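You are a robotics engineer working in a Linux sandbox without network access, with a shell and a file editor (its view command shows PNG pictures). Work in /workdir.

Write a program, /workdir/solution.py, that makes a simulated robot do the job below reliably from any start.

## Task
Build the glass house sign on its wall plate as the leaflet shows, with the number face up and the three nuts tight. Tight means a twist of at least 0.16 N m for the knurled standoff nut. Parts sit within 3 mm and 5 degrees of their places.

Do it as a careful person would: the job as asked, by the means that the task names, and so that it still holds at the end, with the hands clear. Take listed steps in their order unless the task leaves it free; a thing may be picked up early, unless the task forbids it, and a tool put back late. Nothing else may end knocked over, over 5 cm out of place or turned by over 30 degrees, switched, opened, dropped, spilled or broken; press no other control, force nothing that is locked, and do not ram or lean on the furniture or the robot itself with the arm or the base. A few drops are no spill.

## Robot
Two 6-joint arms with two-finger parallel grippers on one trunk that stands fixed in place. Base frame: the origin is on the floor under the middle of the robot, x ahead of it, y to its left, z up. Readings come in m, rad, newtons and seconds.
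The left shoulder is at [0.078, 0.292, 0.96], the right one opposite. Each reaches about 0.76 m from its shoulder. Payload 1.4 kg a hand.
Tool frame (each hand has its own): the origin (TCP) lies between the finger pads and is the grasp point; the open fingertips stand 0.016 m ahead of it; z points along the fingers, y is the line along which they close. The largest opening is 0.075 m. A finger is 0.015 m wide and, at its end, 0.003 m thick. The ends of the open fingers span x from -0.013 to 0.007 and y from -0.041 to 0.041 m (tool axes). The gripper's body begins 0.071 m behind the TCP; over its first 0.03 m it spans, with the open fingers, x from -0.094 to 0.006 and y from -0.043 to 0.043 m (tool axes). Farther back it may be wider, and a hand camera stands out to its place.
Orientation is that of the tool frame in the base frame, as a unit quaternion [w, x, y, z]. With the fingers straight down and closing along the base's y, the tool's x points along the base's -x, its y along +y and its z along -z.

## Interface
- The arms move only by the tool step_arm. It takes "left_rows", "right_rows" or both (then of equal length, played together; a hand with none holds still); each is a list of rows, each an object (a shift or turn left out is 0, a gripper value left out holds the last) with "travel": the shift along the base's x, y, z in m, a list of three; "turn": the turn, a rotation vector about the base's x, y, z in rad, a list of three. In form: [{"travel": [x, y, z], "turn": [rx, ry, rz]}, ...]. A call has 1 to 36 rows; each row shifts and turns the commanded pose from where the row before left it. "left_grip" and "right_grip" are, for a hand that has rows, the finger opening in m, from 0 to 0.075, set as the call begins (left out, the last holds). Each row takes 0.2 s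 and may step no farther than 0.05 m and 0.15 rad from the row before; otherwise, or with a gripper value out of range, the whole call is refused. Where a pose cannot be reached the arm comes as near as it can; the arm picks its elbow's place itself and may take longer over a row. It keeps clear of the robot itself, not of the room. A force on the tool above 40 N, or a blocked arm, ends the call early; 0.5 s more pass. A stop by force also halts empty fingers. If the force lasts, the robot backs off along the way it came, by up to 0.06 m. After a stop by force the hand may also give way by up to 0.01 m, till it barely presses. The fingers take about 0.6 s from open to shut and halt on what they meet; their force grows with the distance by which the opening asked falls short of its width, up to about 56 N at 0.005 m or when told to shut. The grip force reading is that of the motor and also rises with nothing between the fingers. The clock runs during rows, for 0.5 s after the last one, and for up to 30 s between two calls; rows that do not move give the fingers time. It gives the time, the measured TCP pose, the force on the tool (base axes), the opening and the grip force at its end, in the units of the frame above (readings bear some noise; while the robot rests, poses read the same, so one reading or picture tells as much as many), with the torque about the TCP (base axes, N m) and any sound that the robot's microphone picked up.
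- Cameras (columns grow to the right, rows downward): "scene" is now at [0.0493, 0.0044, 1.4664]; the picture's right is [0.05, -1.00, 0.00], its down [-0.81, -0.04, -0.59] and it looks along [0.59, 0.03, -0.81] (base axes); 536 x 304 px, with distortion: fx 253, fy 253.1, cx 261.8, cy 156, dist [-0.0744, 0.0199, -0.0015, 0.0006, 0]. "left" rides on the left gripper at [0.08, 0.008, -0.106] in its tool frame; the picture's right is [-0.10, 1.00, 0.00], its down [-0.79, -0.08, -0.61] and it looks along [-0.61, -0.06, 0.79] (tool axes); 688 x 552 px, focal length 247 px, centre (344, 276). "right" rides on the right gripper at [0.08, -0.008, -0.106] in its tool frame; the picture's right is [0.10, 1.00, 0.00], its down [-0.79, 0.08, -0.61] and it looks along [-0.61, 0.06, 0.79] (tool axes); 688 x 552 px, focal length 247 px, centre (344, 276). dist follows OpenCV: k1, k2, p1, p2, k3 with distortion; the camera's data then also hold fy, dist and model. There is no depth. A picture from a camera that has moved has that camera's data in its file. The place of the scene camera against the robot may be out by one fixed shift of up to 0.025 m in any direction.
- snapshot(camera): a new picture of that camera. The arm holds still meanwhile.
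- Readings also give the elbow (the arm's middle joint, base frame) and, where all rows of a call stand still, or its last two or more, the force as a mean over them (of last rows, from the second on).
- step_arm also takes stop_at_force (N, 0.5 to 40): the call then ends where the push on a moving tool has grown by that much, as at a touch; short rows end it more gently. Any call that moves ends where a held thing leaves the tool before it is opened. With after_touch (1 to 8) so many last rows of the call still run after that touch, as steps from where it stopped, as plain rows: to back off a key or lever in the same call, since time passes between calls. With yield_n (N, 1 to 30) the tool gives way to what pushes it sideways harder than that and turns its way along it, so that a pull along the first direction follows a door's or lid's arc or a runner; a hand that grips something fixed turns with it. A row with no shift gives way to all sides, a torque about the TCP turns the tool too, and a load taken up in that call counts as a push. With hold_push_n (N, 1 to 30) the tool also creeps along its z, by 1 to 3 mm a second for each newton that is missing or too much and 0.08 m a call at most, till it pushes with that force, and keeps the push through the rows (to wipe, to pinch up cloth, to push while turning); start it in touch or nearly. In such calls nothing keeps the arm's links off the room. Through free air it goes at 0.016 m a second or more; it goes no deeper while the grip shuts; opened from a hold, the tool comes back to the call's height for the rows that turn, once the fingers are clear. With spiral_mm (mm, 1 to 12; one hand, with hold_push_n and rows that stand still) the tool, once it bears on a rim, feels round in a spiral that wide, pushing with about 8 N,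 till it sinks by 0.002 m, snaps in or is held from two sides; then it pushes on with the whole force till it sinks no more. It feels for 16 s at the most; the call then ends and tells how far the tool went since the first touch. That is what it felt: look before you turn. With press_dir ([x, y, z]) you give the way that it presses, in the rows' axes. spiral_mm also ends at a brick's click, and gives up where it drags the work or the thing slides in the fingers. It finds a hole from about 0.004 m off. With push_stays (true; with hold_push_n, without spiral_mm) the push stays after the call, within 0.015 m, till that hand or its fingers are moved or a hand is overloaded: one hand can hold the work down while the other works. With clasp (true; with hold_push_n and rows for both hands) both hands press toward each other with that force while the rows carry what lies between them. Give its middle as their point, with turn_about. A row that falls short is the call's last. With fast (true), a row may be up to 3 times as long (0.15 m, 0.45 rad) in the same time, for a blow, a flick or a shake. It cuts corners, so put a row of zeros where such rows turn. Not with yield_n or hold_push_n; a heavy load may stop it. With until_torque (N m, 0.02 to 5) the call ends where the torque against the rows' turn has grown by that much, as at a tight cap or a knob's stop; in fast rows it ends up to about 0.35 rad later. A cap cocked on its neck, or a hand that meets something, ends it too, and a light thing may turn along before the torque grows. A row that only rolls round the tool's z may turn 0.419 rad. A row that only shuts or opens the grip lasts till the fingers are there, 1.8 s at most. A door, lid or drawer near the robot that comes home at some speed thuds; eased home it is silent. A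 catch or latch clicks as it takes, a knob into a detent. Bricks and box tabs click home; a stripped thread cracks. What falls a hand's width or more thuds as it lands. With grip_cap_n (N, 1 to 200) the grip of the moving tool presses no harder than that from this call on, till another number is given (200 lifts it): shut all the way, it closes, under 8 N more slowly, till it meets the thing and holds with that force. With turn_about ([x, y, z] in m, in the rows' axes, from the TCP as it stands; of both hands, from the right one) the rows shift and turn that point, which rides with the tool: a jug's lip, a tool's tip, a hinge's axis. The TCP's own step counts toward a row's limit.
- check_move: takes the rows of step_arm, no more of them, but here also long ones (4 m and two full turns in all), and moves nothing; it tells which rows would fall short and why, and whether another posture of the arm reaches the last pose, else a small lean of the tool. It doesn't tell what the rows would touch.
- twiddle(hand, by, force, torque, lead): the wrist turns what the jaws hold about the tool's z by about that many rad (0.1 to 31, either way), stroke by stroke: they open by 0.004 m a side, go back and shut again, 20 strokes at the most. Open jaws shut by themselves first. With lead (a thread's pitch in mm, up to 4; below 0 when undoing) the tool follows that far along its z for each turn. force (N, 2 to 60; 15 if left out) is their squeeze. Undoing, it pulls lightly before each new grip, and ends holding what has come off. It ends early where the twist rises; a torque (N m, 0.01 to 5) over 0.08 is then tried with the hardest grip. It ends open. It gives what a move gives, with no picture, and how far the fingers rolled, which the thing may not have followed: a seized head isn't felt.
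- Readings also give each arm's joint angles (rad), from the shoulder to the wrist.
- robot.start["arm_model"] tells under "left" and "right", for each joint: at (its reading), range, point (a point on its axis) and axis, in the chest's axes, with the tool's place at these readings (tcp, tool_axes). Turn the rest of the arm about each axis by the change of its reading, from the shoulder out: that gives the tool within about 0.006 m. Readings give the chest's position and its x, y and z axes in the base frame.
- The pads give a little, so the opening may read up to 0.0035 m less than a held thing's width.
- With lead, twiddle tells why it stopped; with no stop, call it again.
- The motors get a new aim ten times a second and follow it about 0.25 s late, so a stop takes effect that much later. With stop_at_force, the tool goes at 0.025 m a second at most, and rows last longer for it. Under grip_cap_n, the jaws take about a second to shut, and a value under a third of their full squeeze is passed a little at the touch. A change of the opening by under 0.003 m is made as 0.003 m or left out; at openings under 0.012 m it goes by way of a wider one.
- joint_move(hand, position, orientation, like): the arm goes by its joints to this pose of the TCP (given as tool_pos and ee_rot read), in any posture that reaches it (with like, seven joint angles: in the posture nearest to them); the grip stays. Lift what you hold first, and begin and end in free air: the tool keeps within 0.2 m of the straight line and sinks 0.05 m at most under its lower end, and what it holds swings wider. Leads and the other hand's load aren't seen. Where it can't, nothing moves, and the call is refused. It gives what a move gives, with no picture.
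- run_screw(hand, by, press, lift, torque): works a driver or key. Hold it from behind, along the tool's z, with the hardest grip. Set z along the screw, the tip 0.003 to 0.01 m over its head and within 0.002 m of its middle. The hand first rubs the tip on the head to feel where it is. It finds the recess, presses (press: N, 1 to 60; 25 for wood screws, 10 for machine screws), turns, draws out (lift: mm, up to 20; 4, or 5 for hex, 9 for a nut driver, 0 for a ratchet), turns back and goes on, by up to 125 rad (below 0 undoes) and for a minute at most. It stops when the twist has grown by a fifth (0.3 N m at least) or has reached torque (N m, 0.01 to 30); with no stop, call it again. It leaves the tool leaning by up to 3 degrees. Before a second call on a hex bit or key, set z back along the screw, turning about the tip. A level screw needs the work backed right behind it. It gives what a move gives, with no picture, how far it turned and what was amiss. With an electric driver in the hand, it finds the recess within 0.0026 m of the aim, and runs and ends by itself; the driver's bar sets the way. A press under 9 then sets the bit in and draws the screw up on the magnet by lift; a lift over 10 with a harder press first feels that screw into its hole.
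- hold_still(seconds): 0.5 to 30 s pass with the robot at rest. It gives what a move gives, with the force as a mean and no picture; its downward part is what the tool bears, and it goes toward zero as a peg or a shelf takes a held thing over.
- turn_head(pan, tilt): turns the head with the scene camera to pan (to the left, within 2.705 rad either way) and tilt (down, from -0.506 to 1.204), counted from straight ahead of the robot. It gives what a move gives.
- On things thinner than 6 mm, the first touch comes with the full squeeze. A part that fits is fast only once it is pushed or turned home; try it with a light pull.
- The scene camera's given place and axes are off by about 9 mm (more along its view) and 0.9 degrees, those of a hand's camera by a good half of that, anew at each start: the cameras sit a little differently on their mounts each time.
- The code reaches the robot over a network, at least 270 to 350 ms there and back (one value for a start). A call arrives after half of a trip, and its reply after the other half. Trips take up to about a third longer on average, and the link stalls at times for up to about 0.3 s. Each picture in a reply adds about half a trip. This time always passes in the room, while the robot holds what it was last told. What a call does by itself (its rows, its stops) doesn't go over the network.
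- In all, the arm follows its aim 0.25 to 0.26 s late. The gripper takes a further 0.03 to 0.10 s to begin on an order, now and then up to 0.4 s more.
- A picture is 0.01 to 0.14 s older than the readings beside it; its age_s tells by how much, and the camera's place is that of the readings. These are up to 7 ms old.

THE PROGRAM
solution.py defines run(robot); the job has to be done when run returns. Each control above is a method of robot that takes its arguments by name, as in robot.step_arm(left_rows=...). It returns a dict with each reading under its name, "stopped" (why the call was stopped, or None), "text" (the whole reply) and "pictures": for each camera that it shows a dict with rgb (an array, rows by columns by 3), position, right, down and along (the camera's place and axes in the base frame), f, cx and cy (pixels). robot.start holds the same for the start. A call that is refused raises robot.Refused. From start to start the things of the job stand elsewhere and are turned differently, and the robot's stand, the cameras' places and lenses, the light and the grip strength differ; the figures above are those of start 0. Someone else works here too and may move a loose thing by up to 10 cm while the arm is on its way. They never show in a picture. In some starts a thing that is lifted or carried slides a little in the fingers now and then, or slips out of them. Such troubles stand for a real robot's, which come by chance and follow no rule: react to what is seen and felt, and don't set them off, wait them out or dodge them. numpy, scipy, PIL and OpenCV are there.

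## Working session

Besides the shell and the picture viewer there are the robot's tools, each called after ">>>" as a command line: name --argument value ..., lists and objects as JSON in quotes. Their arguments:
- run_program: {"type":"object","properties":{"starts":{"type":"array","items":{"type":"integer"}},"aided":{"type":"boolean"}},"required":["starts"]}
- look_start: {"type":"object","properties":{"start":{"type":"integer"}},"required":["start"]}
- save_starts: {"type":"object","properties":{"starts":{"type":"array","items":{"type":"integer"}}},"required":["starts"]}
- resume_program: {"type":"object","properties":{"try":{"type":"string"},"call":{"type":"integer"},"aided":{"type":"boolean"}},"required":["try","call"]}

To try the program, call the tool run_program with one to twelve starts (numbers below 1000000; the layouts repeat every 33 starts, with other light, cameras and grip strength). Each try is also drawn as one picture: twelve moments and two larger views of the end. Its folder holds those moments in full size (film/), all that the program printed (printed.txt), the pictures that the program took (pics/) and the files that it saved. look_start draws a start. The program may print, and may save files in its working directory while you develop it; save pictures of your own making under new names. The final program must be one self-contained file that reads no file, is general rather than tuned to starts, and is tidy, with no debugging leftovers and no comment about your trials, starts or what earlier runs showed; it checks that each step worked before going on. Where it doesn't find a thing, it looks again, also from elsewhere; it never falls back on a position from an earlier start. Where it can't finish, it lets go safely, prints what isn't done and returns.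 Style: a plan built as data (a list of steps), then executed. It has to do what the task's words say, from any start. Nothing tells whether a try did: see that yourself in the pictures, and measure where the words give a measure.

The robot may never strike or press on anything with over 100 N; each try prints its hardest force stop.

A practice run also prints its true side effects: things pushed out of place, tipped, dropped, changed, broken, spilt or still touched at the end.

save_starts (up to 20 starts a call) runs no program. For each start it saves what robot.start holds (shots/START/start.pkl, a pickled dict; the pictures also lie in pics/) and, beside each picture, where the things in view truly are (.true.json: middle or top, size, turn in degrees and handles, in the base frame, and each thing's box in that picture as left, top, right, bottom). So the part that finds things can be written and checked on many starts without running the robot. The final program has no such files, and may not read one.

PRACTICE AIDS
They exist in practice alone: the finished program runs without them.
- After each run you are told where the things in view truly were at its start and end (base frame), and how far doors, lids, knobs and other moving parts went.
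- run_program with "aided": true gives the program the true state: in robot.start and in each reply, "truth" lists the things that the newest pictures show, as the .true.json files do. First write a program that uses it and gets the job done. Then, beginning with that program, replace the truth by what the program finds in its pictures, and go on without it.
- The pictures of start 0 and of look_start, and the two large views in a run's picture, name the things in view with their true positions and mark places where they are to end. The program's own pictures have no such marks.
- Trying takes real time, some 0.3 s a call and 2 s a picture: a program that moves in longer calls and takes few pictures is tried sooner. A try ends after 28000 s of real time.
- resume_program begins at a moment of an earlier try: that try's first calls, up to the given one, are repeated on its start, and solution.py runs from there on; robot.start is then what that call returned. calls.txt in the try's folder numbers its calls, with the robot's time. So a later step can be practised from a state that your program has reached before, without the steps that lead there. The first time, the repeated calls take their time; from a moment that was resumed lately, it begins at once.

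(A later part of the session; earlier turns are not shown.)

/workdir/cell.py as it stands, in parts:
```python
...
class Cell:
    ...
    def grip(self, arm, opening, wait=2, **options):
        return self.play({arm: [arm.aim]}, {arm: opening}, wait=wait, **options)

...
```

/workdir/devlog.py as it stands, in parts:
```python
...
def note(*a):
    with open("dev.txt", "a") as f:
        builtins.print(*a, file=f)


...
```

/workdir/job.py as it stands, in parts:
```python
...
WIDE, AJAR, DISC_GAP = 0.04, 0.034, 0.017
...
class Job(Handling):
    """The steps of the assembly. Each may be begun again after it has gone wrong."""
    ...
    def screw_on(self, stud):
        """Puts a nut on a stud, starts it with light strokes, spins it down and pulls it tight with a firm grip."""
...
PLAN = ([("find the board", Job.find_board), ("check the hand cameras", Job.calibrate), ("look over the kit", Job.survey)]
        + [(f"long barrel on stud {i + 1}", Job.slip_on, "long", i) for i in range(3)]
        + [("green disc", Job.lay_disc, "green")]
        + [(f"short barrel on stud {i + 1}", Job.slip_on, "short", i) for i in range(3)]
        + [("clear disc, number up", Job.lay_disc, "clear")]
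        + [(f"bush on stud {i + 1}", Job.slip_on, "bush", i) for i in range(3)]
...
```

```bash
cd /workdir && cat vis.py
```

```text
from collections import namedtuple
from functools import cached_property, lru_cache
from itertools import product

import cv2
import numpy as np
from scipy.ndimage import gaussian_filter1d
from scipy.spatial import ConvexHull
from scipy.spatial.distance import cdist
from scipy.spatial.transform import Rotation

X, Y, Z = np.eye(3)


def rot(w):
    """Rotation matrix of a rotation vector."""
    return cv2.Rodrigues(np.asarray(w, float))[0]


def rotvec(R):
    """Rotation vector of a rotation matrix."""
    s = np.array([R[2, 1] - R[1, 2], R[0, 2] - R[2, 0], R[1, 0] - R[0, 1]]) / 2
    c, n = (np.trace(R) - 1) / 2, np.linalg.norm(s)
    if c < -0.9:
        return cv2.Rodrigues(R)[0].ravel()
    return s * (np.arctan2(n, c) / n if n > 1e-12 else 1.0)


def unit(v):
    return v / np.maximum(np.linalg.norm(v, axis=-1, keepdims=True), 1e-12)


class Pose:
    """A rigid placement: rotation R and position p."""

    def __init__(self, p=(0, 0, 0), R=None):
        self.p, self.R = np.array(p, float), np.eye(3) if R is None else R

    def __matmul__(self, other):
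        return Pose(self.p + self.R @ other.p, self.R @ other.R)

    def __call__(self, points):
        return np.asarray(points, float) @ self.R.T + self.p

    def inv(self):
        return Pose(-self.R.T @ self.p, self.R.T)

    def moved(self, d):
        """Shifted by d[:3] and turned about its own origin by d[3:], in the parent's axes."""
        return Pose(self.p + d[:3], rot(d[3:]) @ self.R if len(d) > 3 else self.R)

    def minus(self, other):
        return np.r_[self.p - other.p, rotvec(self.R @ other.R.T)]


class Picture:
    """A camera picture with its lens model."""

    def __init__(self, data):
        self.img = data["rgb"].astype(np.float32) / 255
        self.f = np.array([data["f"], data.get("fy", data["f"])])
        self.c = np.array([data["cx"], data["cy"]]) - 0.5
        self.dist = data.get("dist")
        u, _, vt = np.linalg.svd(np.c_[data["right"], data["down"], data["along"]])
        self.given = Pose(data["position"], u @ vt)

    def project(self, pc):
        xy = pc[..., :2] / np.maximum(pc[..., 2:], 1e-3)
        if self.dist is not None:
            k1, k2, p1, p2, k3 = self.dist
            x, y = xy[..., 0], xy[..., 1]
            r2 = np.minimum(x * x + y * y, 3.0)
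            g = 1 + r2 * (k1 + r2 * (k2 + r2 * k3))
            xy = np.stack([x * g + 2 * p1 * x * y + p2 * (r2 + 2 * x * x),
                           y * g + p1 * (r2 + 2 * y * y) + 2 * p2 * x * y], -1)
        return xy * self.f + self.c

    def inside(self, uv, margin=3):
        h, w = self.img.shape[:2]
        return ((uv > margin) & (uv < np.array([w, h]) - 1 - margin)).all(-1)

    def sample(self, uv, img=None):
        uv = uv.astype(np.float32)
        return cv2.remap(self.img if img is None else img, uv[..., 0], uv[..., 1],
                         cv2.INTER_LINEAR, borderMode=cv2.BORDER_REPLICATE)

    @cached_property
    def gradients(self):
        """The slopes of the colours along rows and columns, relative to the brightness there."""
        level = 0.15 + cv2.GaussianBlur(self.img.mean(2), (0, 0), 2)
        soft = cv2.GaussianBlur(self.img, (0, 0), 1.2)
        return [cv2.Sobel(soft, cv2.CV_32F, *d, scale=1 / 8) / level[..., None] for d in ((1, 0), (0, 1))]


# How the colour changes from outside an edge to its inside; ANY takes every change.
ANY, LIGHT, DARK, WOOD, MAT, GREEN, MINT, PALE = range(8)
CONTRAST = np.array([[0, 0, 0], [.33, .34, .33], [-.33, -.34, -.33], [1.0, .1, -.7],
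                     [-.9, -.3, .6], [-1.2, .5, .1], [-.4, 1.0, -.1], [-.2, .2, 1.0]])


class Edges:
    """Points on edges, with the step to the next point, the outward way and the kind of contrast."""

    def __init__(self, points, step, out, kind):
        self.points = points
        self.step, self.out = np.broadcast_to(step, points.shape), np.broadcast_to(out, points.shape)
        self.kind = np.broadcast_to(kind, len(points))

    def __getitem__(self, keep):
        return Edges(self.points[keep], self.step[keep], self.out[keep], self.kind[keep])

    @staticmethod
    def join(items):
        return Edges(*(np.concatenate([getattr(e, k) for e in items]) for k in ("points", "step", "out", "kind")))


def line(a, b, out, kind, trim=0.001):
    a, b = np.array(a, float), np.array(b, float)
    way, length = unit(b - a), np.linalg.norm(b - a)
    n = max(1, int((length - 2 * trim) / 0.001))
    along = trim + (np.arange(n) + 0.5) * (length - 2 * trim) / n
    return Edges(a + along[:, None] * way, way * (length - 2 * trim) / n, np.array(out, float), kind)


def circle(radius, centre=(0, 0, 0), kind=ANY, arc=(0, 2 * np.pi)):
    n = max(6, int((arc[1] - arc[0]) * max(radius, 0.005) / 0.001))
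    a = arc[0] + (np.arange(n) + 0.5) * (arc[1] - arc[0]) / n
    out = np.c_[np.cos(a), np.sin(a), 0 * a]
    return Edges(radius * out + centre, np.cross(Z, out) * radius * (arc[1] - arc[0]) / n, out, kind)


class Prism:
    """An upright convex solid between two heights. Its rims give edges where they form its outline."""

    def __init__(self, rim, z0, z1, kind, top=True, bottom=True):
        self.rim, self.z0, self.z1, self.kind = rim, z0, z1, kind
        self.caps = [(z, way) for z, way, used in ((z1, 1, top), (z0, -1, bottom)) if used]
        some = rim[::max(1, len(rim.points) // 18)]
        walls = np.c_[some.out, -(some.out * some.points).sum(1)]
        self.planes = np.r_[walls, [[0, 0, 1, -z1], [0, 0, -1, z0]]]
        self.cloud = np.concatenate([rim.points[::5] + z * Z for z in np.linspace(z0, z1, int((z1 - z0) / 0.008) + 2)])

    def edges(self, eye):
        faces = ((eye - self.rim.points) * self.rim.out).sum(1) > 0
        found = self.sides(eye)
        for z, way in self.caps:
            e = self.rim[faces != ((eye[2] - z) * way > 0)]
            found.append(Edges(e.points + z * Z, e.step, e.out + way * Z, self.kind))
        return found

    def sides(self, eye):
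        return []


class Cylinder(Prism):
    def __init__(self, radius, z0, z1, kind, at=(0, 0), **more):
        self.radius, self.at = radius, np.array([at[0], at[1], 0.0])
        super().__init__(circle(radius, self.at), z0, z1, kind, **more)

    def sides(self, eye):
        d = (eye - self.at)[:2]
        if np.hypot(*d) <= self.radius or self.z1 - self.z0 < 0.0035:
            return []
        angles = np.arctan2(d[1], d[0]) + np.array([-1, 1]) * np.arccos(self.radius / np.hypot(*d))
        outs = np.c_[np.cos(angles), np.sin(angles), [0, 0]]
        return [line(self.at + self.radius * o + self.z0 * Z, self.at + self.radius * o + self.z1 * Z,
                     o, self.kind, 0.0007) for o in outs]


class Block(Prism):
    """A prism over a polygon whose corners run anticlockwise; they may be rounded."""

    def __init__(self, corners, z0, z1, kind, rounding=0.0, **more):
        self.corners = np.c_[corners, np.zeros(len(corners))]
        ends = np.roll(self.corners, -1, 0)
        self.outs = np.cross(unit(ends - self.corners), Z)
        self.rounding, rim = rounding, []
        for a, b, before, out in zip(self.corners, ends, np.roll(self.outs, 1, 0), self.outs):
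            if rounding:
                start = np.arctan2(before[1], before[0])
                rim.append(circle(rounding, a, arc=(start, start + np.arccos(before @ out))))
            rim.append(line(a + rounding * out, b + rounding * out, out, kind, 0 if rounding else 0.002))
        super().__init__(Edges.join(rim), z0, z1, kind, **more)

    def sides(self, eye):
        if self.rounding or self.z1 - self.z0 < 0.01:
            return []
        faces = ((eye - self.corners) * self.outs).sum(1) > 0
        return [line(self.corners[i] + self.z0 * Z, self.corners[i] + self.z1 * Z,
                     self.outs[i] + self.outs[i - 1], self.kind, 0.003)
                for i in range(len(faces)) if faces[i] != faces[i - 1]]


class Marks:
    """Fixed edges, seen only from the side that they face, if one is given."""
    planes = None

    def __init__(self, edges, facing=None):
        self.fixed, self.facing = edges, facing

    def edges(self, eye):
        if self.facing is None:
            return [self.fixed]
        return [self.fixed[unit(eye - self.fixed.points) @ self.facing > 0.2]]


class Lump:
    """A convex solid that is in the way but gives no edges."""

    def __init__(self, points):
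        self.cloud, self.planes = points, np.unique(ConvexHull(points).equations.round(7), axis=0)

    def edges(self, eye):
        return []


class Body:
    """A frame that rides on its parent and carries shapes."""

    def __init__(self, name, pose, parent=None, shapes=(), doubt=None):
        self.name, self.pose, self.parent, self.shapes, self.doubt = name, pose, parent, list(shapes), doubt

    def hand_over(self, parent, doubt):
        """Lets the body ride on another parent from now on."""
        self.pose, self.parent, self.doubt = parent.world().inv() @ self.world(), parent, doubt

    def solids(self):
        return [shape for shape in self.shapes if shape.planes is not None]

    def cloud(self):
        return np.concatenate([shape.cloud for shape in self.solids()])

    def world(self):
        return self.parent.world() @ self.pose if self.parent else self.pose

    def chain(self):
        return [self] + (self.parent.chain() if self.parent else [])


def outside(solid, points):
    """How far these points lie outside a convex solid."""
    return (points @ solid.planes[:, :3].T + solid.planes[:, 3]).max(1)


def hidden(eye, points, planes, slack=0.0008):
    """Which points a convex solid hides from the eye."""
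    start = planes[:, :3] @ eye + planes[:, 3] + slack
    rate = (points - eye) @ planes[:, :3].T
    t = -start / np.where(np.abs(rate) < 1e-12, 1e-12, rate)
    enter = np.where(rate < 0, t, 0).max(1)
    leave = np.where(rate >= 0, t, 1).min(1)
    return enter < leave


class View:
    """A picture, the body that is its camera, and the bodies to be seen in it."""

    def __init__(self, picture, camera, bodies):
        self.picture, self.camera, self.bodies = picture, camera, list(bodies)

    def pixels(self, points):
        return self.picture.project(self.camera.world().inv()(points))

    def clear(self, points):
        """Which of these world points no solid hides."""
        seen, eye = np.ones(len(points), bool), self.camera.world().p
        for body in self.bodies:
            back = body.world().inv()
            for shape in body.solids():
                if seen.any():
                    seen[seen] = ~hidden(back(eye), back(points[seen]), shape.planes)
        return seen

    def sample(self, spacing=2.5, only=None):
        """Picks the model's visible edge points, evenly spaced in the picture, and closer on small things."""
        cam = self.camera.world()
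        picked, owner = [circle(0.01)[:0]], [np.zeros(0, int)]
        for i, body in enumerate(self.bodies):
            to_cam = cam.inv() @ body.world()
            eye = to_cam.inv().p
            found = [e for shape in body.shapes for e in shape.edges(eye)] if only is None or body in only else []
            if not found:
                continue
            e = Edges.join(found)
            pc = to_cam(e.points)
            uv = self.picture.project(pc)
            ok = (pc[:, 2] > 0.02) & self.picture.inside(uv, 6)
            length = np.linalg.norm(self.picture.project(to_cam(e.points + e.step)) - uv, axis=1) * ok
            pace = np.clip(length.sum() / 80, 0.4 * spacing, spacing)
            ok &= np.diff(np.floor(np.cumsum(np.minimum(length, pace)) / pace), prepend=0) > 0
            picked.append(e[ok])
            owner.append(np.full(ok.sum(), i))
        self.edges, self.owner = Edges.join(picked), np.concatenate(owner)
        seen = self.clear(self.placed(self.edges.points))
        self.edges, self.owner = self.edges[seen], self.owner[seen]
        self.uv = self.pixels(self.placed(self.edges.points))
        way = unit(self.pixels(self.placed(self.edges.points + 0.1 * self.edges.step)) - self.uv)
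        out = self.pixels(self.placed(self.edges.points + 1e-4 * self.edges.out)) - self.uv
        self.normal = np.c_[way[:, 1], -way[:, 0]]
        self.normal *= np.where((self.normal * out).sum(1) < 0, -1, 1)[:, None]
        # Close to the camera a small error spans many pixels, so misfits are counted in coarser units there.
        self.grain = np.clip(0.22 / np.linalg.norm(self.placed(self.edges.points) - cam.p, axis=1), 1, 3)[:, None]

    def placed(self, points):
        result = np.empty_like(points)
        for i in np.unique(self.owner):
            result[self.owner == i] = self.bodies[i].world()(points[self.owner == i])
        return result

    def search(self, reach):
        """Finds, for each model point, the picture's edge within reach along its normal."""
        self.sample()
        if not len(self.uv):
            self.found, self.weight = self.uv, np.zeros(0)
            return
        offsets = np.arange(-np.ceil(reach) - 3, np.ceil(reach) + 3.1, 0.5)
        along = self.uv[:, None] + offsets[None, :, None] * (self.normal * self.grain)[:, None]
        side = np.c_[-self.normal[:, 1], self.normal[:, 0]][:, None]
        profile = sum(self.picture.sample(along + t * side) for t in (-1, 0, 1)) / 3

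        def strength(values):
            slope = -2 * gaussian_filter1d(values, 1.6, axis=1, order=1, mode="nearest")
            signed = np.einsum("nsc,nc->ns", slope, CONTRAST[self.edges.kind])
            return np.where((self.edges.kind == ANY)[:, None], np.linalg.norm(slope, axis=2) / 1.73, signed)

        g = strength(profile) / (0.15 + profile.mean((1, 2)))[:, None]
        peak = (g >= np.roll(g, 1, 1)) & (g > np.roll(g, -1, 1)) & (np.abs(offsets) <= reach)
        score = np.where(peak, np.sqrt(np.clip(g, 0, 0.2)) * np.exp(-0.5 * (offsets / (0.8 * reach)) ** 2), 0)
        best, rows = np.clip(score.argmax(1), 3, len(offsets) - 4), np.arange(len(g))
        self.weight = np.where(score.max(1) > 0, np.clip((g[rows, best] - 0.02) / 0.05, 0, 1), 0)
        # Blur is even in linear light, so the edge's exact place is taken there.
        g = strength(profile ** 2.2)
        best = best - 1 + g[rows[:, None], best[:, None] + np.arange(-1, 2)].argmax(1)
        a, b, c = g[rows, best - 1], g[rows, best], g[rows, best + 1]
        offset = offsets[best] + 0.25 * np.clip((a - c) / np.minimum(a - 2 * b + c, -1e-9), -2, 2)
        self.found = self.uv + offset[:, None] * self.normal * self.grain

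    def misfit(self):
        return ((self.found - self.pixels(self.placed(self.edges.points))) * self.normal / self.grain).sum(1)

    def slopes(self, free):
        """How far each edge point moves along its normal for small moves of the free bodies."""
        points = self.placed(self.edges.points)
        uv = self.pixels(points)
        pull = np.stack([((self.pixels(points + 1e-6 * a) - uv) * self.normal).sum(1) / 1e-6 for a in (X, Y, Z)], 1) / self.grain
        J = np.zeros((len(points), 6 * len(free)))
        for k, body in enumerate(free):
            sign = np.array([body in b.chain() for b in self.bodies], float)[self.owner] - (body in self.camera.chain())
            if not sign.any():
                continue
            axes = body.parent.world().R if body.parent else np.eye(3)
            J[:, 6 * k:6 * k + 3] = sign[:, None] * pull @ axes
            J[:, 6 * k + 3:6 * k + 6] = sign[:, None] * np.cross(points - body.world().p, pull) @ axes
        return J

    def hits(self, bodies=None):
        """For each edge point of these bodies, whether it lies on an edge of the picture."""
        mine = np.array([bodies is None or b in bodies for b in self.bodies])[self.owner]
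        return ((self.weight > 0.2) & (np.abs(self.misfit()) < 1.2))[mine]


def spread(shift, turn):
    """A covariance from standard deviations in mm and degrees (one value, or one for each axis)."""
    return np.diag(np.r_[np.broadcast_to(shift, 3) * 1e-3, np.radians(np.broadcast_to(turn, 3))] ** 2)


def resting(shift, turn=0.02):
    """The doubt (mm, degrees) in the pose of a thing that lies flat on its support."""
    return spread([shift, shift, 0.02], [0.02, 0.02, turn])


def fit(views, priors, reaches=(5, 3, 2, 2), swell=0.0):
    """Moves the bodies in priors ({body: (pose, covariance)}) till the model's edges lie on the pictures'.

    Returns the covariance of each."""
    free = list(priors)
    stiff = [np.linalg.inv(priors[b][1]) for b in free]
    for reach in reaches:
        for view in views:
            view.search(reach)
        for scale in (0.5 * reach, 0.35 * reach, 0.3 * reach):
            H, g = np.zeros((6 * len(free),) * 2), np.zeros(6 * len(free))
            for k, body in enumerate(free):
                H[6 * k:6 * k + 6, 6 * k:6 * k + 6] = stiff[k]
                g[6 * k:6 * k + 6] = stiff[k] @ priors[body][0].minus(body.pose)
            for view in views:
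                if len(view.weight):
                    r, J = view.misfit(), view.slopes(free)
                    w = view.weight / (1 + (r / scale) ** 2) ** 2 / (0.45 * reach) ** 2
                    H, g = H + J.T @ (w[:, None] * J), g + J.T @ (w * r)
                    # Blur and shading swell or shrink each outline a little, so its size tells nothing of its distance.
                    for i in np.unique(view.owner) if swell else ():
                        own = w * (view.owner == i)
                        share = 1 / (own.sum() + 1 / swell ** 2)
                        H, g = H - share * np.outer(own @ J, own @ J), g - share * (own @ J) * (own @ r)
            step = np.linalg.solve(H, g)
            for k, body in enumerate(free):
                body.pose = body.pose.moved(step[6 * k:6 * k + 6])
    cov = np.linalg.inv(H)
    return {b: cov[6 * k:6 * k + 6, 6 * k:6 * k + 6] for k, b in enumerate(free)}


def lattice(*axes):
    """All sums of one move from each axis. An axis is (direction, span, step); a direction has six numbers."""
    lines = [np.outer(np.arange(-round(span / step), round(span / step) + 1) * step, way) for way, span, step in axes]
    return np.array([np.sum(moves, 0) for moves in product(*lines)])


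def slide(way):
    return np.r_[way, 0, 0, 0]


def turn(way):
    return np.r_[0, 0, 0, way]


def scan(views, body, moves, pivot=None, spacing=3.0, toll=0.0):
    """Gives the body the one of these moves (world axes, turns about the pivot) that best lays the model on the pictures.

    Any move at all pays the toll, and the longest a little more. Returns the score, of which 1 is the most."""
    pivot = body.world().p if pivot is None else pivot
    R = Rotation.from_rotvec(moves[:, 3:]).as_matrix()
    shift = pivot + moves[:, :3] - R @ pivot
    score, count = np.zeros(len(moves)), 0
    for view in views:
        carried = body in view.camera.chain()
        view.sample(spacing, [b for b in view.bodies if (body in b.chain()) != carried])
        if not len(view.uv):
            continue
        points, kind = view.placed(view.edges.points), view.edges.kind
        for part in np.array_split(np.arange(len(moves)), len(moves) * len(points) // 200000 + 1):
            if carried:
                uv = view.pixels((points - shift[part, None]) @ R[part])
            else:
                uv = view.pixels(points @ R[part].transpose(0, 2, 1) + shift[part, None])
            slope = sum(view.picture.sample(uv, g) * n[:, None] for g, n in zip(view.picture.gradients, view.normal.T))
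            strength = np.where(kind == ANY, np.linalg.norm(slope, axis=2) / 1.73, -(slope * CONTRAST[kind]).sum(2))
            score[part] += (np.tanh(strength / 0.06) * view.picture.inside(uv)).sum(1)
        count += len(points)
    score = score / max(count, 20)
    length = np.linalg.norm(moves / np.maximum(np.abs(moves).max(0), 1e-9), axis=1)
    best = (score - toll * ((length > 0) + 0.3 * length)).argmax()
    if count:
        moved = Pose(shift[best], R[best]) @ body.world()
        body.pose = body.parent.world().inv() @ moved if body.parent else moved
    return score[best]


def aim_camera(view, body, reach):
    """Turns the body that carries the camera so that the model falls on the picture, from up to reach pixels off."""
    cam, pixel = view.camera.world(), 1 / view.picture.f[0]
    right, down, along = (turn(axis) for axis in cam.R.T)
    for span, step, roll in ((reach, 3, 0.1 * reach), (3, 1.5, 1.5)):
        score = scan([view], body, lattice((right, span * pixel, step * pixel), (down, span * pixel, step * pixel),
                                           (along, np.radians(roll), np.radians(step / 2))), cam.p, 7)
    return score


def agreement(views, bodies=None):
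    """The share of the bodies' edge points that lie on an edge of the pictures; None where too little is in view."""
    good = np.concatenate([view.hits(bodies) for view in views])
    return good.mean() if len(good) >= 12 else None
```

```bash
cd /workdir && cat > dev_solution.py <<'EOF'
import os, sys, traceback
os.environ["OMP_NUM_THREADS"] = "1"
sys.path.insert(0, "/workdir")
import job
from job import *


def screw(c, stud):
    k = int(abs(sum(c.robot.start["left_joint angles"]) + sum(c.robot.start["right_joint angles"])) * 1000)
    STATE["aside"] = (0.008, 0.012, 0.016, 0.022)[(k + stud) % 4]
    STATE["rounds"] = 5
    note("ASIDE", STATE["aside"])
    try:
        c.screw_on(stud)
    except Trouble as t:
        if "come tight" not in str(t):
            raise
        note("NOT TIGHT")
        c.grip(c.arms[0], AJAR, wait=1); c.grip(c.arms[1], AJAR, wait=3)


def run(robot):
    for i, step in enumerate(PLAN):
        if step[1] is Job.screw_on:
            PLAN[i] = (step[0], screw, step[2])
    try:
        job.run(Spy(robot))
    except Exception:
        note(traceback.format_exc())
EOF
cp dev_solution.py solution.py; export OMP_NUM_THREADS=1; python t_dry.py 0 | tail -8
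```

```text
(0.5, 0) True sim 670 cpu 37
(0.55, 0) True sim 626 cpu 26
(0.6, -0.1) True sim 635 cpu 18
(0.65, -0.05) True sim 629 cpu 12
(0.5, -0.1) True sim 668 cpu 63
```

>>> run_program --starts '[0,1,2,3,4,6,7,8,17,26,28,31]' --aided true

```text
start 0: the program ran to its end; ended at 606 s after 421 calls; force stops 0; side effects: none; picture: runs/021_start0/film.png
truly, at the start (base frame, m): green drilled disc middle [0.62, 0.235, 0.822], turned -90.0 degrees; clear number disc middle [0.62, -0.235, 0.822], turned -90.0 degrees; long standoff barrel middle [0.47, 0.206, 0.774], turned 0.0 degrees; short standoff barrel middle [0.47, 0.05, 0.768], turned 0.0 degrees; white nylon bush middle [0.47, -0.05, 0.772], turned 0.0 degrees; long standoff barrel middle [0.47, 0.258, 0.774], turned 0.0 degrees; short standoff barrel middle [0.47, 0.102, 0.768], turned 0.0 degrees; white nylon bush middle [0.47, -0.102, 0.772], turned 0.0 degrees; long standoff barrel middle [0.47, 0.31, 0.774], turned 0.0 degrees; short standoff barrel middle [0.47, 0.154, 0.768], turned 0.0 degrees; white nylon bush middle [0.47, -0.154, 0.772], turned 0.0 degrees; knurled standoff nut middle [0.47, -0.206, 0.767], turned 0.0 degrees; knurled standoff nut middle [0.47, -0.258, 0.767], turned 0.0 degrees; knurled standoff nut middle [0.47, -0.31, 0.767], turned 0.0 degrees; steel wall plate middle [0.612, 0.0, 0.847], turned -90.0 degrees; sign work board middle [0.58, 0.0, 0.78], turned -90.0 degrees
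truly, at the end (base frame, m): green drilled disc middle [0.6, 0.001, 0.846], turned -92.0 degrees; clear number disc middle [0.601, 0.0, 0.867], turned -92.0 degrees; short standoff barrel middle [0.649, -0.001, 0.857], turned 18.0 degrees; white nylon bush middle [0.673, -0.01, 0.874], turned 133.0 degrees; long standoff barrel middle [0.576, 0.045, 0.83], turned -25.0 degrees; short standoff barrel middle [0.576, 0.044, 0.857], turned 46.0 degrees; white nylon bush middle [0.576, 0.044, 0.874], turned -10.0 degrees; long standoff barrel middle [0.574, -0.042, 0.83], turned -38.0 degrees; short standoff barrel middle [0.575, -0.042, 0.857], turned -14.0 degrees; white nylon bush middle [0.574, -0.042, 0.87], turned 24.0 degrees; knurled standoff nut middle [0.47, -0.206, 0.767], turned 0.0 degrees; knurled standoff nut middle [0.47, -0.258, 0.767], turned 0.0 degrees; knurled standoff nut middle [0.47, -0.31, 0.767], turned 0.0 degrees
bushes down in the glass: a bush is missing from its stud
bushes down in the glass: no hand can take the bush from where it is
bushes down in the glass: no hand can take the bush from where it is
bushes down in the glass: no hand can take the bush from where it is
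Not done: bushes down in the glass; nut tight on stud 1; nut tight on stud 2; nut tight on stud 3; last look at the sign

start 1: the program ran to its end; ended at 1195 s after 799 calls; force stops 0; side effects: none; picture: runs/021_start1/film.png
truly, at the start (base frame, m): green drilled disc middle [0.52, 0.235, 0.822], turned -90.0 degrees; clear number disc middle [0.52, -0.235, 0.822], turned -90.0 degrees; long standoff barrel middle [0.37, 0.206, 0.774], turned 0.0 degrees; short standoff barrel middle [0.37, 0.05, 0.768], turned 0.0 degrees; white nylon bush middle [0.37, -0.05, 0.772], turned 0.0 degrees; long standoff barrel middle [0.37, 0.258, 0.774], turned 0.0 degrees; short standoff barrel middle [0.37, 0.102, 0.768], turned 0.0 degrees; white nylon bush middle [0.37, -0.102, 0.772], turned 0.0 degrees; long standoff barrel middle [0.37, 0.31, 0.774], turned 0.0 degrees; short standoff barrel middle [0.37, 0.154, 0.768], turned 0.0 degrees; white nylon bush middle [0.37, -0.154, 0.772], turned 0.0 degrees; knurled standoff nut middle [0.37, -0.206, 0.767], turned 0.0 degrees; knurled standoff nut middle [0.37, -0.258, 0.767], turned 0.0 degrees; knurled standoff nut middle [0.37, -0.31, 0.767], turned 0.0 degrees; steel wall plate middle [0.512, 0.0, 0.847], turned -90.0 degrees; sign work board middle [0.48, 0.0, 0.78], turned -90.0 degrees
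truly, at the end (base frame, m): green drilled disc middle [0.504, -0.001, 0.846], turned -90.0 degrees; clear number disc middle [0.502, -0.003, 0.867], turned -90.0 degrees; short standoff barrel middle [0.552, 0.0, 0.857], turned -4.0 degrees; white nylon bush middle [0.576, -0.007, 0.874], turned -24.0 degrees; long standoff barrel middle [0.477, 0.043, 0.83], turned -25.0 degrees; short standoff barrel middle [0.477, 0.043, 0.857], turned 4.0 degrees; white nylon bush middle [0.477, 0.043, 0.874], turned -69.0 degrees; long standoff barrel middle [0.477, -0.043, 0.83], turned -35.0 degrees; short standoff barrel middle [0.477, -0.043, 0.857], turned -8.0 degrees; white nylon bush middle [0.476, -0.044, 0.874], turned 27.0 degrees; knurled standoff nut middle [0.37, -0.206, 0.767], turned 0.0 degrees; knurled standoff nut middle [0.37, -0.258, 0.767], turned 0.0 degrees; knurled standoff nut middle [0.37, -0.31, 0.767], turned 0.0 degrees; steel wall plate middle [0.514, 0.0, 0.847], turned -90.0 degrees
long barrel on stud 3: the long is not where it should be
green disc: the green doesn't go over the stud
bushes down in the glass: the fingers have missed the clear disc
bushes down in the glass: a bush is missing from its stud
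bushes down in the glass: a bush is missing from its stud
bushes down in the glass: no hand can take the bush from where it is
Not done: bushes down in the glass; nut tight on stud 1; nut tight on stud 2; nut tight on stud 3; last look at the sign

start 2: the program ran to its end; ended at 1147 s after 575 calls; force stops 0; side effects: none; picture: runs/021_start2/film.png
truly, at the start (base frame, m): green drilled disc middle [0.57, 0.235, 0.822], turned -90.0 degrees; clear number disc middle [0.57, -0.235, 0.822], turned -90.0 degrees; long standoff barrel middle [0.42, 0.206, 0.774], turned 0.0 degrees; short standoff barrel middle [0.42, 0.05, 0.768], turned 0.0 degrees; white nylon bush middle [0.42, -0.05, 0.772], turned 0.0 degrees; long standoff barrel middle [0.42, 0.258, 0.774], turned 0.0 degrees; short standoff barrel middle [0.42, 0.102, 0.768], turned 0.0 degrees; white nylon bush middle [0.42, -0.102, 0.772], turned 0.0 degrees; long standoff barrel middle [0.42, 0.31, 0.774], turned 0.0 degrees; short standoff barrel middle [0.42, 0.154, 0.768], turned 0.0 degrees; white nylon bush middle [0.42, -0.154, 0.772], turned 0.0 degrees; knurled standoff nut middle [0.42, -0.206, 0.767], turned 0.0 degrees; knurled standoff nut middle [0.42, -0.258, 0.767], turned 0.0 degrees; knurled standoff nut middle [0.42, -0.31, 0.767], turned 0.0 degrees; steel wall plate middle [0.562, 0.0, 0.847], turned -90.0 degrees; sign work board middle [0.53, 0.0, 0.78], turned -90.0 degrees
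truly, at the end (base frame, m): green drilled disc middle [0.55, 0.001, 0.846], turned -92.0 degrees; clear number disc middle [0.55, -0.001, 0.867], turned -90.0 degrees; short standoff barrel middle [0.599, -0.001, 0.857], turned 6.0 degrees; white nylon bush middle [0.6, -0.001, 0.87], turned -2.0 degrees; long standoff barrel middle [0.525, 0.043, 0.83], turned -28.0 degrees; short standoff barrel middle [0.525, 0.042, 0.857], turned 1.0 degrees; white nylon bush middle [0.525, 0.043, 0.87], turned 1.0 degrees; long standoff barrel middle [0.524, -0.044, 0.83], turned -35.0 degrees; short standoff barrel middle [0.524, -0.045, 0.857], turned -17.0 degrees; white nylon bush middle [0.525, -0.044, 0.87], turned 14.0 degrees; knurled standoff nut middle [0.6, -0.001, 0.886], turned -149.0 degrees; knurled standoff nut middle [0.525, 0.043, 0.885], turned 43.0 degrees; knurled standoff nut middle [0.525, -0.044, 0.885], turned -95.0 degrees
last look at the sign: a nut stands high on its stud
last look at the sign: a nut stands high on its stud
last look at the sign: a nut stands high on its stud
last look at the sign: a nut stands high on its stud
Not done: last look at the sign

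start 3: the program ran to its end; ended at 1353 s after 652 calls; force stops 0; side effects: none; picture: runs/021_start3/film.png
truly, at the start (base frame, m): green drilled disc middle [0.62, 0.135, 0.822], turned -90.0 degrees; clear number disc middle [0.62, -0.335, 0.822], turned -90.0 degrees; long standoff barrel middle [0.47, 0.106, 0.774], turned 0.0 degrees; short standoff barrel middle [0.47, -0.05, 0.768], turned 0.0 degrees; white nylon bush middle [0.47, -0.15, 0.772], turned 0.0 degrees; long standoff barrel middle [0.47, 0.158, 0.774], turned 0.0 degrees; short standoff barrel middle [0.47, 0.002, 0.768], turned 0.0 degrees; white nylon bush middle [0.47, -0.202, 0.772], turned 0.0 degrees; long standoff barrel middle [0.47, 0.21, 0.774], turned 0.0 degrees; short standoff barrel middle [0.47, 0.054, 0.768], turned 0.0 degrees; white nylon bush middle [0.47, -0.254, 0.772], turned 0.0 degrees; knurled standoff nut middle [0.47, -0.306, 0.767], turned 0.0 degrees; knurled standoff nut middle [0.47, -0.358, 0.767], turned 0.0 degrees; knurled standoff nut middle [0.47, -0.41, 0.767], turned 0.0 degrees
truly, at the end (base frame, m): green drilled disc middle [0.599, -0.101, 0.846], turned -91.0 degrees; clear number disc middle [0.599, -0.101, 0.867], turned -90.0 degrees; short standoff barrel middle [0.649, -0.101, 0.857], turned -7.0 degrees; white nylon bush middle [0.649, -0.101, 0.87], turned 10.0 degrees; long standoff barrel middle [0.574, -0.058, 0.83], turned -21.0 degrees; short standoff barrel middle [0.574, -0.057, 0.857], turned -64.0 degrees; white nylon bush middle [0.574, -0.057, 0.87], turned -1.0 degrees; long standoff barrel middle [0.574, -0.144, 0.83], turned -33.0 degrees; short standoff barrel middle [0.574, -0.143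, 0.857], turned -23.0 degrees; white nylon bush middle [0.574, -0.144, 0.87], turned 17.0 degrees; knurled standoff nut middle [0.65, -0.101, 0.885], turned 135.0 degrees; knurled standoff nut middle [0.575, -0.057, 0.885], turned -114.0 degrees; knurled standoff nut middle [0.575, -0.144, 0.885], turned 167.0 degrees; steel wall plate middle [0.612, -0.101, 0.847], turned -90.0 degrees
last look at the sign: a nut stands high on its stud
last look at the sign: a nut stands high on its stud
last look at the sign: a nut stands high on its stud
last look at the sign: a nut stands high on its stud
Not done: last look at the sign

start 4: the program ran to its end; ended at 1288 s after 655 calls; force stops 0; side effects: none; picture: runs/021_start4/film.png
truly, at the start (base frame, m): green drilled disc middle [0.67, 0.185, 0.822], turned -90.0 degrees; clear number disc middle [0.67, -0.285, 0.822], turned -90.0 degrees; long standoff barrel middle [0.52, 0.156, 0.774], turned 0.0 degrees; short standoff barrel middle [0.52, 0.0, 0.768], turned 0.0 degrees; white nylon bush middle [0.52, -0.1, 0.772], turned 0.0 degrees; long standoff barrel middle [0.52, 0.208, 0.774], turned 0.0 degrees; short standoff barrel middle [0.52, 0.052, 0.768], turned 0.0 degrees; white nylon bush middle [0.52, -0.152, 0.772], turned 0.0 degrees; long standoff barrel middle [0.52, 0.26, 0.774], turned 0.0 degrees; short standoff barrel middle [0.52, 0.104, 0.768], turned 0.0 degrees; white nylon bush middle [0.52, -0.204, 0.772], turned 0.0 degrees; knurled standoff nut middle [0.52, -0.256, 0.767], turned 0.0 degrees; knurled standoff nut middle [0.52, -0.308, 0.767], turned 0.0 degrees; knurled standoff nut middle [0.52, -0.36, 0.767], turned 0.0 degrees
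truly, at the end (base frame, m): green drilled disc middle [0.651, -0.049, 0.846], turned -91.0 degrees; clear number disc middle [0.649, -0.05, 0.867], turned -90.0 degrees; short standoff barrel middle [0.699, -0.051, 0.857], turned -16.0 degrees; white nylon bush middle [0.699, -0.051, 0.87], turned -3.0 degrees; long standoff barrel middle [0.625, -0.008, 0.83], turned -14.0 degrees; short standoff barrel middle [0.625, -0.008, 0.857], turned 33.0 degrees; white nylon bush middle [0.624, -0.007, 0.87], turned 14.0 degrees; long standoff barrel middle [0.624, -0.094, 0.83], turned -45.0 degrees; short standoff barrel middle [0.624, -0.094, 0.857], turned 40.0 degrees; white nylon bush middle [0.624, -0.094, 0.87], turned 17.0 degrees; knurled standoff nut middle [0.7, -0.051, 0.885], turned -74.0 degrees; knurled standoff nut middle [0.625, -0.007, 0.884], turned 65.0 degrees; knurled standoff nut middle [0.625, -0.094, 0.886], turned -14.0 degrees
last look at the sign: a nut stands high on its stud
The sign is built and its nuts are tight.

start 6: the program ran to its end; ended at 1155 s after 591 calls; force stops 0; side effects: none; picture: runs/021_start6/film.png
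truly, at the start (base frame, m): green drilled disc middle [0.62, 0.335, 0.822], turned -90.0 degrees; clear number disc middle [0.62, -0.135, 0.822], turned -90.0 degrees; long standoff barrel middle [0.47, 0.306, 0.774], turned 0.0 degrees; short standoff barrel middle [0.47, 0.15, 0.768], turned 0.0 degrees; white nylon bush middle [0.47, 0.05, 0.772], turned 0.0 degrees; long standoff barrel middle [0.47, 0.358, 0.774], turned 0.0 degrees; short standoff barrel middle [0.47, 0.202, 0.768], turned 0.0 degrees; white nylon bush middle [0.47, -0.002, 0.772], turned 0.0 degrees; long standoff barrel middle [0.47, 0.41, 0.774], turned 0.0 degrees; short standoff barrel middle [0.47, 0.254, 0.768], turned 0.0 degrees; white nylon bush middle [0.47, -0.054, 0.772], turned 0.0 degrees; knurled standoff nut middle [0.47, -0.106, 0.767], turned 0.0 degrees; knurled standoff nut middle [0.47, -0.158, 0.767], turned 0.0 degrees; knurled standoff nut middle [0.47, -0.21, 0.767], turned 0.0 degrees; steel wall plate middle [0.612, 0.1, 0.847], turned -90.0 degrees; sign work board middle [0.58, 0.1, 0.78], turned -90.0 degrees
truly, at the end (base frame, m): green drilled disc middle [0.599, 0.099, 0.846], turned -91.0 degrees; clear number disc middle [0.6, 0.099, 0.867], turned -90.0 degrees; short standoff barrel middle [0.65, 0.099, 0.857], turned 1.0 degrees; white nylon bush middle [0.65, 0.1, 0.87], turned 0.0 degrees; long standoff barrel middle [0.575, 0.142, 0.83], turned -26.0 degrees; short standoff barrel middle [0.575, 0.143, 0.857], turned -3.0 degrees; white nylon bush middle [0.575, 0.143, 0.87], turned 16.0 degrees; long standoff barrel middle [0.575, 0.056, 0.83], turned -43.0 degrees; short standoff barrel middle [0.575, 0.056, 0.857], turned -23.0 degrees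; white nylon bush middle [0.575, 0.056, 0.87], turned 4.0 degrees; knurled standoff nut middle [0.65, 0.099, 0.885], turned -53.0 degrees; knurled standoff nut middle [0.575, 0.142, 0.885], turned -114.0 degrees; knurled standoff nut middle [0.575, 0.056, 0.885], turned -53.0 degrees; steel wall plate middle [0.612, 0.099, 0.847], turned -90.0 degrees; sign work board middle [0.58, 0.1, 0.78], turned -90.0 degrees
last look at the sign: a nut stands high on its stud
last look at the sign: a nut stands high on its stud
last look at the sign: a nut stands high on its stud
last look at the sign: a nut stands high on its stud
Not done: last look at the sign

start 7: the program ran to its end; ended at 1391 s after 679 calls; force stops 0; side effects: none; picture: runs/021_start7/film.png
truly, at the start (base frame, m): green drilled disc middle [0.57, 0.285, 0.822], turned -90.0 degrees; clear number disc middle [0.57, -0.185, 0.822], turned -90.0 degrees; long standoff barrel middle [0.42, 0.256, 0.774], turned 0.0 degrees; short standoff barrel middle [0.42, 0.1, 0.768], turned 0.0 degrees; white nylon bush middle [0.42, 0.0, 0.772], turned 0.0 degrees; long standoff barrel middle [0.42, 0.308, 0.774], turned 0.0 degrees; short standoff barrel middle [0.42, 0.152, 0.768], turned 0.0 degrees; white nylon bush middle [0.42, -0.052, 0.772], turned 0.0 degrees; long standoff barrel middle [0.42, 0.36, 0.774], turned 0.0 degrees; short standoff barrel middle [0.42, 0.204, 0.768], turned 0.0 degrees; white nylon bush middle [0.42, -0.104, 0.772], turned 0.0 degrees; knurled standoff nut middle [0.42, -0.156, 0.767], turned 0.0 degrees; knurled standoff nut middle [0.42, -0.208, 0.767], turned 0.0 degrees; knurled standoff nut middle [0.42, -0.26, 0.767], turned 0.0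 degrees; steel wall plate middle [0.562, 0.05, 0.847], turned -90.0 degrees; sign work board middle [0.53, 0.05, 0.78], turned -90.0 degrees
truly, at the end (base frame, m): green drilled disc middle [0.551, 0.048, 0.846], turned -90.0 degrees; clear number disc middle [0.55, 0.049, 0.867], turned -89.0 degrees; short standoff barrel middle [0.6, 0.049, 0.857], turned 20.0 degrees; white nylon bush middle [0.599, 0.049, 0.87], turned 20.0 degrees; long standoff barrel middle [0.525, 0.092, 0.83], turned -26.0 degrees; short standoff barrel middle [0.524, 0.092, 0.857], turned -3.0 degrees; white nylon bush middle [0.525, 0.092, 0.87], turned 13.0 degrees; long standoff barrel middle [0.525, 0.006, 0.83], turned -39.0 degrees; short standoff barrel middle [0.525, 0.006, 0.857], turned -16.0 degrees; white nylon bush middle [0.525, 0.006, 0.87], turned 11.0 degrees; knurled standoff nut middle [0.6, 0.049, 0.885], turned -139.0 degrees; knurled standoff nut middle [0.525, 0.093, 0.886], turned 144.0 degrees; knurled standoff nut middle [0.525, 0.006, 0.885], turned -10.0 degrees; steel wall plate middle [0.562, 0.049, 0.847], turned -90.0 degrees
nut tight on stud 2: the nut is not where it should be
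last look at the sign: a nut stands high on its stud
last look at the sign: a nut stands high on its stud
last look at the sign: a nut stands high on its stud
last look at the sign: a nut stands high on its stud
Not done: last look at the sign

start 8: the program ran to its end; ended at 1373 s after 650 calls; force stops 0; side effects: none; picture: runs/021_start8/film.png
truly, at the start (base frame, m): green drilled disc middle [0.62, 0.285, 0.822], turned -90.0 degrees; clear number disc middle [0.62, -0.185, 0.822], turned -90.0 degrees; long standoff barrel middle [0.47, 0.256, 0.774], turned 0.0 degrees; short standoff barrel middle [0.47, 0.1, 0.768], turned 0.0 degrees; white nylon bush middle [0.47, 0.0, 0.772], turned 0.0 degrees; long standoff barrel middle [0.47, 0.308, 0.774], turned 0.0 degrees; short standoff barrel middle [0.47, 0.152, 0.768], turned 0.0 degrees; white nylon bush middle [0.47, -0.052, 0.772], turned 0.0 degrees; long standoff barrel middle [0.47, 0.36, 0.774], turned 0.0 degrees; short standoff barrel middle [0.47, 0.204, 0.768], turned 0.0 degrees; white nylon bush middle [0.47, -0.104, 0.772], turned 0.0 degrees; knurled standoff nut middle [0.47, -0.156, 0.767], turned 0.0 degrees; knurled standoff nut middle [0.47, -0.208, 0.767], turned 0.0 degrees; knurled standoff nut middle [0.47, -0.26, 0.767], turned 0.0 degrees; steel wall plate middle [0.612, 0.05, 0.847], turned -90.0 degrees; sign work board middle [0.58, 0.05, 0.78], turned -90.0 degrees
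truly, at the end (base frame, m): green drilled disc middle [0.6, 0.05, 0.846], turned -92.0 degrees; clear number disc middle [0.6, 0.05, 0.867], turned -89.0 degrees; short standoff barrel middle [0.649, 0.049, 0.857], turned 3.0 degrees; white nylon bush middle [0.65, 0.05, 0.87], turned 1.0 degrees; long standoff barrel middle [0.575, 0.093, 0.83], turned -21.0 degrees; short standoff barrel middle [0.575, 0.093, 0.857], turned -2.0 degrees; white nylon bush middle [0.575, 0.093, 0.87], turned 19.0 degrees; long standoff barrel middle [0.575, 0.006, 0.83], turned -37.0 degrees; short standoff barrel middle [0.574, 0.006, 0.857], turned -128.0 degrees; white nylon bush middle [0.575, 0.006, 0.87], turned -10.0 degrees; knurled standoff nut middle [0.65, 0.049, 0.885], turned 126.0 degrees; knurled standoff nut middle [0.575, 0.093, 0.885], turned 165.0 degrees; knurled standoff nut middle [0.575, 0.006, 0.886], turned -72.0 degrees
short barrel on stud 3: the short is not where it should be
short barrel on stud 3: the short has slipped out of the fingers
last look at the sign: a nut stands high on its stud
last look at the sign: a nut stands high on its stud
last look at the sign: a nut stands high on its stud
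last look at the sign: a nut stands high on its stud
Not done: last look at the sign

start 17: the program ran to its end; ended at 1209 s after 580 calls; force stops 0; side effects: none; picture: runs/021_start17/film.png
truly, at the start (base frame, m): green drilled disc middle [0.62, 0.185, 0.822], turned -90.0 degrees; clear number disc middle [0.62, -0.285, 0.822], turned -90.0 degrees; long standoff barrel middle [0.47, 0.156, 0.774], turned 0.0 degrees; short standoff barrel middle [0.47, 0.0, 0.768], turned 0.0 degrees; white nylon bush middle [0.47, -0.1, 0.772], turned 0.0 degrees; long standoff barrel middle [0.47, 0.208, 0.774], turned 0.0 degrees; short standoff barrel middle [0.47, 0.052, 0.768], turned 0.0 degrees; white nylon bush middle [0.47, -0.152, 0.772], turned 0.0 degrees; long standoff barrel middle [0.47, 0.26, 0.774], turned 0.0 degrees; short standoff barrel middle [0.47, 0.104, 0.768], turned 0.0 degrees; white nylon bush middle [0.47, -0.204, 0.772], turned 0.0 degrees; knurled standoff nut middle [0.47, -0.256, 0.767], turned 0.0 degrees; knurled standoff nut middle [0.47, -0.308, 0.767], turned 0.0 degrees; knurled standoff nut middle [0.47, -0.36, 0.767], turned 0.0 degrees
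truly, at the end (base frame, m): green drilled disc middle [0.602, -0.05, 0.846], turned -90.0 degrees; clear number disc middle [0.6, -0.051, 0.867], turned -89.0 degrees; short standoff barrel middle [0.649, -0.051, 0.857], turned -22.0 degrees; white nylon bush middle [0.65, -0.051, 0.87], turned -37.0 degrees; long standoff barrel middle [0.575, -0.007, 0.83], turned -26.0 degrees; short standoff barrel middle [0.575, -0.007, 0.857], turned 14.0 degrees; white nylon bush middle [0.575, -0.007, 0.87], turned 0.0 degrees; long standoff barrel middle [0.575, -0.093, 0.83], turned -32.0 degrees; short standoff barrel middle [0.574, -0.094, 0.857], turned -22.0 degrees; white nylon bush middle [0.575, -0.094, 0.87], turned 18.0 degrees; knurled standoff nut middle [0.65, -0.051, 0.884], turned 57.0 degrees; knurled standoff nut middle [0.575, -0.007, 0.886], turned 146.0 degrees; knurled standoff nut middle [0.575, -0.094, 0.885], turned -104.0 degrees
nut tight on stud 1: the nut has slipped out of the fingers
last look at the sign: a nut stands high on its stud
last look at the sign: a nut stands high on its stud
last look at the sign: a nut stands high on its stud
last look at the sign: a nut stands high on its stud
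Not done: last look at the sign

start 26: the program ran to its end; ended at 376 s after 154 calls; force stops 0; side effects: none; picture: runs/021_start26/film.png
truly, at the start (base frame, m): green drilled disc middle [0.52, 0.335, 0.822], turned -90.0 degrees; clear number disc middle [0.52, -0.135, 0.822], turned -90.0 degrees; long standoff barrel middle [0.37, 0.306, 0.774], turned 0.0 degrees; short standoff barrel middle [0.37, 0.15, 0.768], turned 0.0 degrees; white nylon bush middle [0.37, 0.05, 0.772], turned 0.0 degrees; long standoff barrel middle [0.37, 0.358, 0.774], turned 0.0 degrees; short standoff barrel middle [0.37, 0.202, 0.768], turned 0.0 degrees; white nylon bush middle [0.37, -0.002, 0.772], turned 0.0 degrees; long standoff barrel middle [0.37, 0.41, 0.774], turned 0.0 degrees; short standoff barrel middle [0.37, 0.254, 0.768], turned 0.0 degrees; white nylon bush middle [0.37, -0.054, 0.772], turned 0.0 degrees; knurled standoff nut middle [0.37, -0.106, 0.767], turned 0.0 degrees; knurled standoff nut middle [0.37, -0.158, 0.767], turned 0.0 degrees; knurled standoff nut middle [0.37, -0.21, 0.767], turned 0.0 degrees; steel wall plate middle [0.512, 0.1, 0.847], turned -90.0 degrees; sign work board middle [0.48, 0.1, 0.78], turned -90.0 degrees
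truly, at the end (base frame, m): green drilled disc middle [0.527, 0.352, 0.822], turned -70.0 degrees; clear number disc middle [0.52, -0.135, 0.822], turned -90.0 degrees; long standoff barrel middle [0.55, 0.099, 0.83], turned -25.0 degrees; short standoff barrel middle [0.37, 0.15, 0.768], turned 0.0 degrees; white nylon bush middle [0.37, 0.05, 0.772], turned 0.0 degrees; long standoff barrel middle [0.477, 0.144, 0.83], turned -67.0 degrees; short standoff barrel middle [0.37, 0.202, 0.768], turned 0.0 degrees; white nylon bush middle [0.37, -0.002, 0.772], turned 0.0 degrees; long standoff barrel middle [0.474, 0.058, 0.83], turned -53.0 degrees; short standoff barrel middle [0.37, 0.254, 0.768], turned 0.0 degrees; white nylon bush middle [0.37, -0.054, 0.772], turned 0.0 degrees; knurled standoff nut middle [0.37, -0.106, 0.767], turned 0.0 degrees; knurled standoff nut middle [0.37, -0.158, 0.767], turned 0.0 degrees; knurled standoff nut middle [0.37, -0.21, 0.767], turned 0.0 degrees; steel wall plate middle [0.513, 0.1, 0.847], turned -92.0 degrees; sign work board middle [0.48, 0.1, 0.78], turned -90.0 degrees
green disc: the fingers have missed the green disc
green disc: no hand can take the green disc to the studs
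green disc: no hand can take the green disc to the studs
green disc: no hand can take the green disc to the studs
Not done: green disc; short barrel on stud 1; short barrel on stud 2; short barrel on stud 3; clear disc, number up; bush on stud 1; bush on stud 2; bush on stud 3; bushes down in the glass; nut tight on stud 1; nut tight on stud 2; nut tight on stud 3; last look at the sign

start 28: the program ran to its end; ended at 1131 s after 564 calls; force stops 0; side effects: none; picture: runs/021_start28/film.png
truly, at the start (base frame, m): green drilled disc middle [0.67, 0.235, 0.822], turned -90.0 degrees; clear number disc middle [0.67, -0.235, 0.822], turned -90.0 degrees; long standoff barrel middle [0.52, 0.206, 0.774], turned 0.0 degrees; short standoff barrel middle [0.52, 0.05, 0.768], turned 0.0 degrees; white nylon bush middle [0.52, -0.05, 0.772], turned 0.0 degrees; long standoff barrel middle [0.52, 0.258, 0.774], turned 0.0 degrees; short standoff barrel middle [0.52, 0.102, 0.768], turned 0.0 degrees; white nylon bush middle [0.52, -0.102, 0.772], turned 0.0 degrees; long standoff barrel middle [0.52, 0.31, 0.774], turned 0.0 degrees; short standoff barrel middle [0.52, 0.154, 0.768], turned 0.0 degrees; white nylon bush middle [0.52, -0.154, 0.772], turned 0.0 degrees; knurled standoff nut middle [0.52, -0.206, 0.767], turned 0.0 degrees; knurled standoff nut middle [0.52, -0.258, 0.767], turned 0.0 degrees; knurled standoff nut middle [0.52, -0.31, 0.767], turned 0.0 degrees
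truly, at the end (base frame, m): green drilled disc middle [0.649, -0.001, 0.846], turned -91.0 degrees; clear number disc middle [0.65, -0.001, 0.867], turned -90.0 degrees; short standoff barrel middle [0.699, 0.0, 0.857], turned 4.0 degrees; white nylon bush middle [0.7, -0.001, 0.87], turned 6.0 degrees; long standoff barrel middle [0.624, 0.042, 0.83], turned -21.0 degrees; short standoff barrel middle [0.624, 0.043, 0.857], turned -1.0 degrees; white nylon bush middle [0.625, 0.043, 0.87], turned 4.0 degrees; long standoff barrel middle [0.625, -0.044, 0.83], turned -30.0 degrees; short standoff barrel middle [0.624, -0.043, 0.857], turned -19.0 degrees; white nylon bush middle [0.625, -0.044, 0.87], turned 9.0 degrees; knurled standoff nut middle [0.7, -0.001, 0.886], turned 77.0 degrees; knurled standoff nut middle [0.625, 0.043, 0.884], turned 86.0 degrees; knurled standoff nut middle [0.625, -0.044, 0.886], turned 171.0 degrees
last look at the sign: a nut stands high on its stud
last look at the sign: a nut stands high on its stud
last look at the sign: a nut stands high on its stud
last look at the sign: a nut stands high on its stud
Not done: last look at the sign

start 31: the program ran to its end; ended at 1256 s after 658 calls; force stops 0; side effects: none; picture: runs/021_start31/film.png
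truly, at the start (base frame, m): green drilled disc middle [0.67, 0.335, 0.822], turned -90.0 degrees; clear number disc middle [0.67, -0.135, 0.822], turned -90.0 degrees; long standoff barrel middle [0.52, 0.306, 0.774], turned 0.0 degrees; short standoff barrel middle [0.52, 0.15, 0.768], turned 0.0 degrees; white nylon bush middle [0.52, 0.05, 0.772], turned 0.0 degrees; long standoff barrel middle [0.52, 0.358, 0.774], turned 0.0 degrees; short standoff barrel middle [0.52, 0.202, 0.768], turned 0.0 degrees; white nylon bush middle [0.52, -0.002, 0.772], turned 0.0 degrees; long standoff barrel middle [0.52, 0.41, 0.774], turned 0.0 degrees; short standoff barrel middle [0.52, 0.254, 0.768], turned 0.0 degrees; white nylon bush middle [0.52, -0.054, 0.772], turned 0.0 degrees; knurled standoff nut middle [0.52, -0.106, 0.767], turned 0.0 degrees; knurled standoff nut middle [0.52, -0.158, 0.767], turned 0.0 degrees; knurled standoff nut middle [0.52, -0.21, 0.767], turned 0.0 degrees; steel wall plate middle [0.662, 0.1, 0.847], turned -90.0 degrees; sign work board middle [0.63, 0.1, 0.78], turned -90.0 degrees
truly, at the end (base frame, m): green drilled disc middle [0.649, 0.1, 0.846], turned -90.0 degrees; clear number disc middle [0.649, 0.1, 0.867], turned -89.0 degrees; short standoff barrel middle [0.699, 0.1, 0.857], turned 1.0 degrees; white nylon bush middle [0.699, 0.1, 0.87], turned -3.0 degrees; long standoff barrel middle [0.625, 0.142, 0.83], turned -22.0 degrees; short standoff barrel middle [0.624, 0.143, 0.857], turned -7.0 degrees; white nylon bush middle [0.624, 0.143, 0.87], turned 6.0 degrees; long standoff barrel middle [0.624, 0.056, 0.83], turned -40.0 degrees; short standoff barrel middle [0.625, 0.056, 0.857], turned -19.0 degrees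; white nylon bush middle [0.625, 0.056, 0.87], turned 9.0 degrees; knurled standoff nut middle [0.7, 0.099, 0.885], turned -149.0 degrees; knurled standoff nut middle [0.625, 0.143, 0.885], turned 30.0 degrees; knurled standoff nut middle [0.625, 0.056, 0.885], turned -84.0 degrees; steel wall plate middle [0.662, 0.099, 0.847], turned -90.0 degrees
last look at the sign: a nut stands high on its stud
last look at the sign: a nut stands high on its stud
last look at the sign: a nut stands high on its stud
last look at the sign: a nut stands high on its stud
Not done: last look at the sign
```

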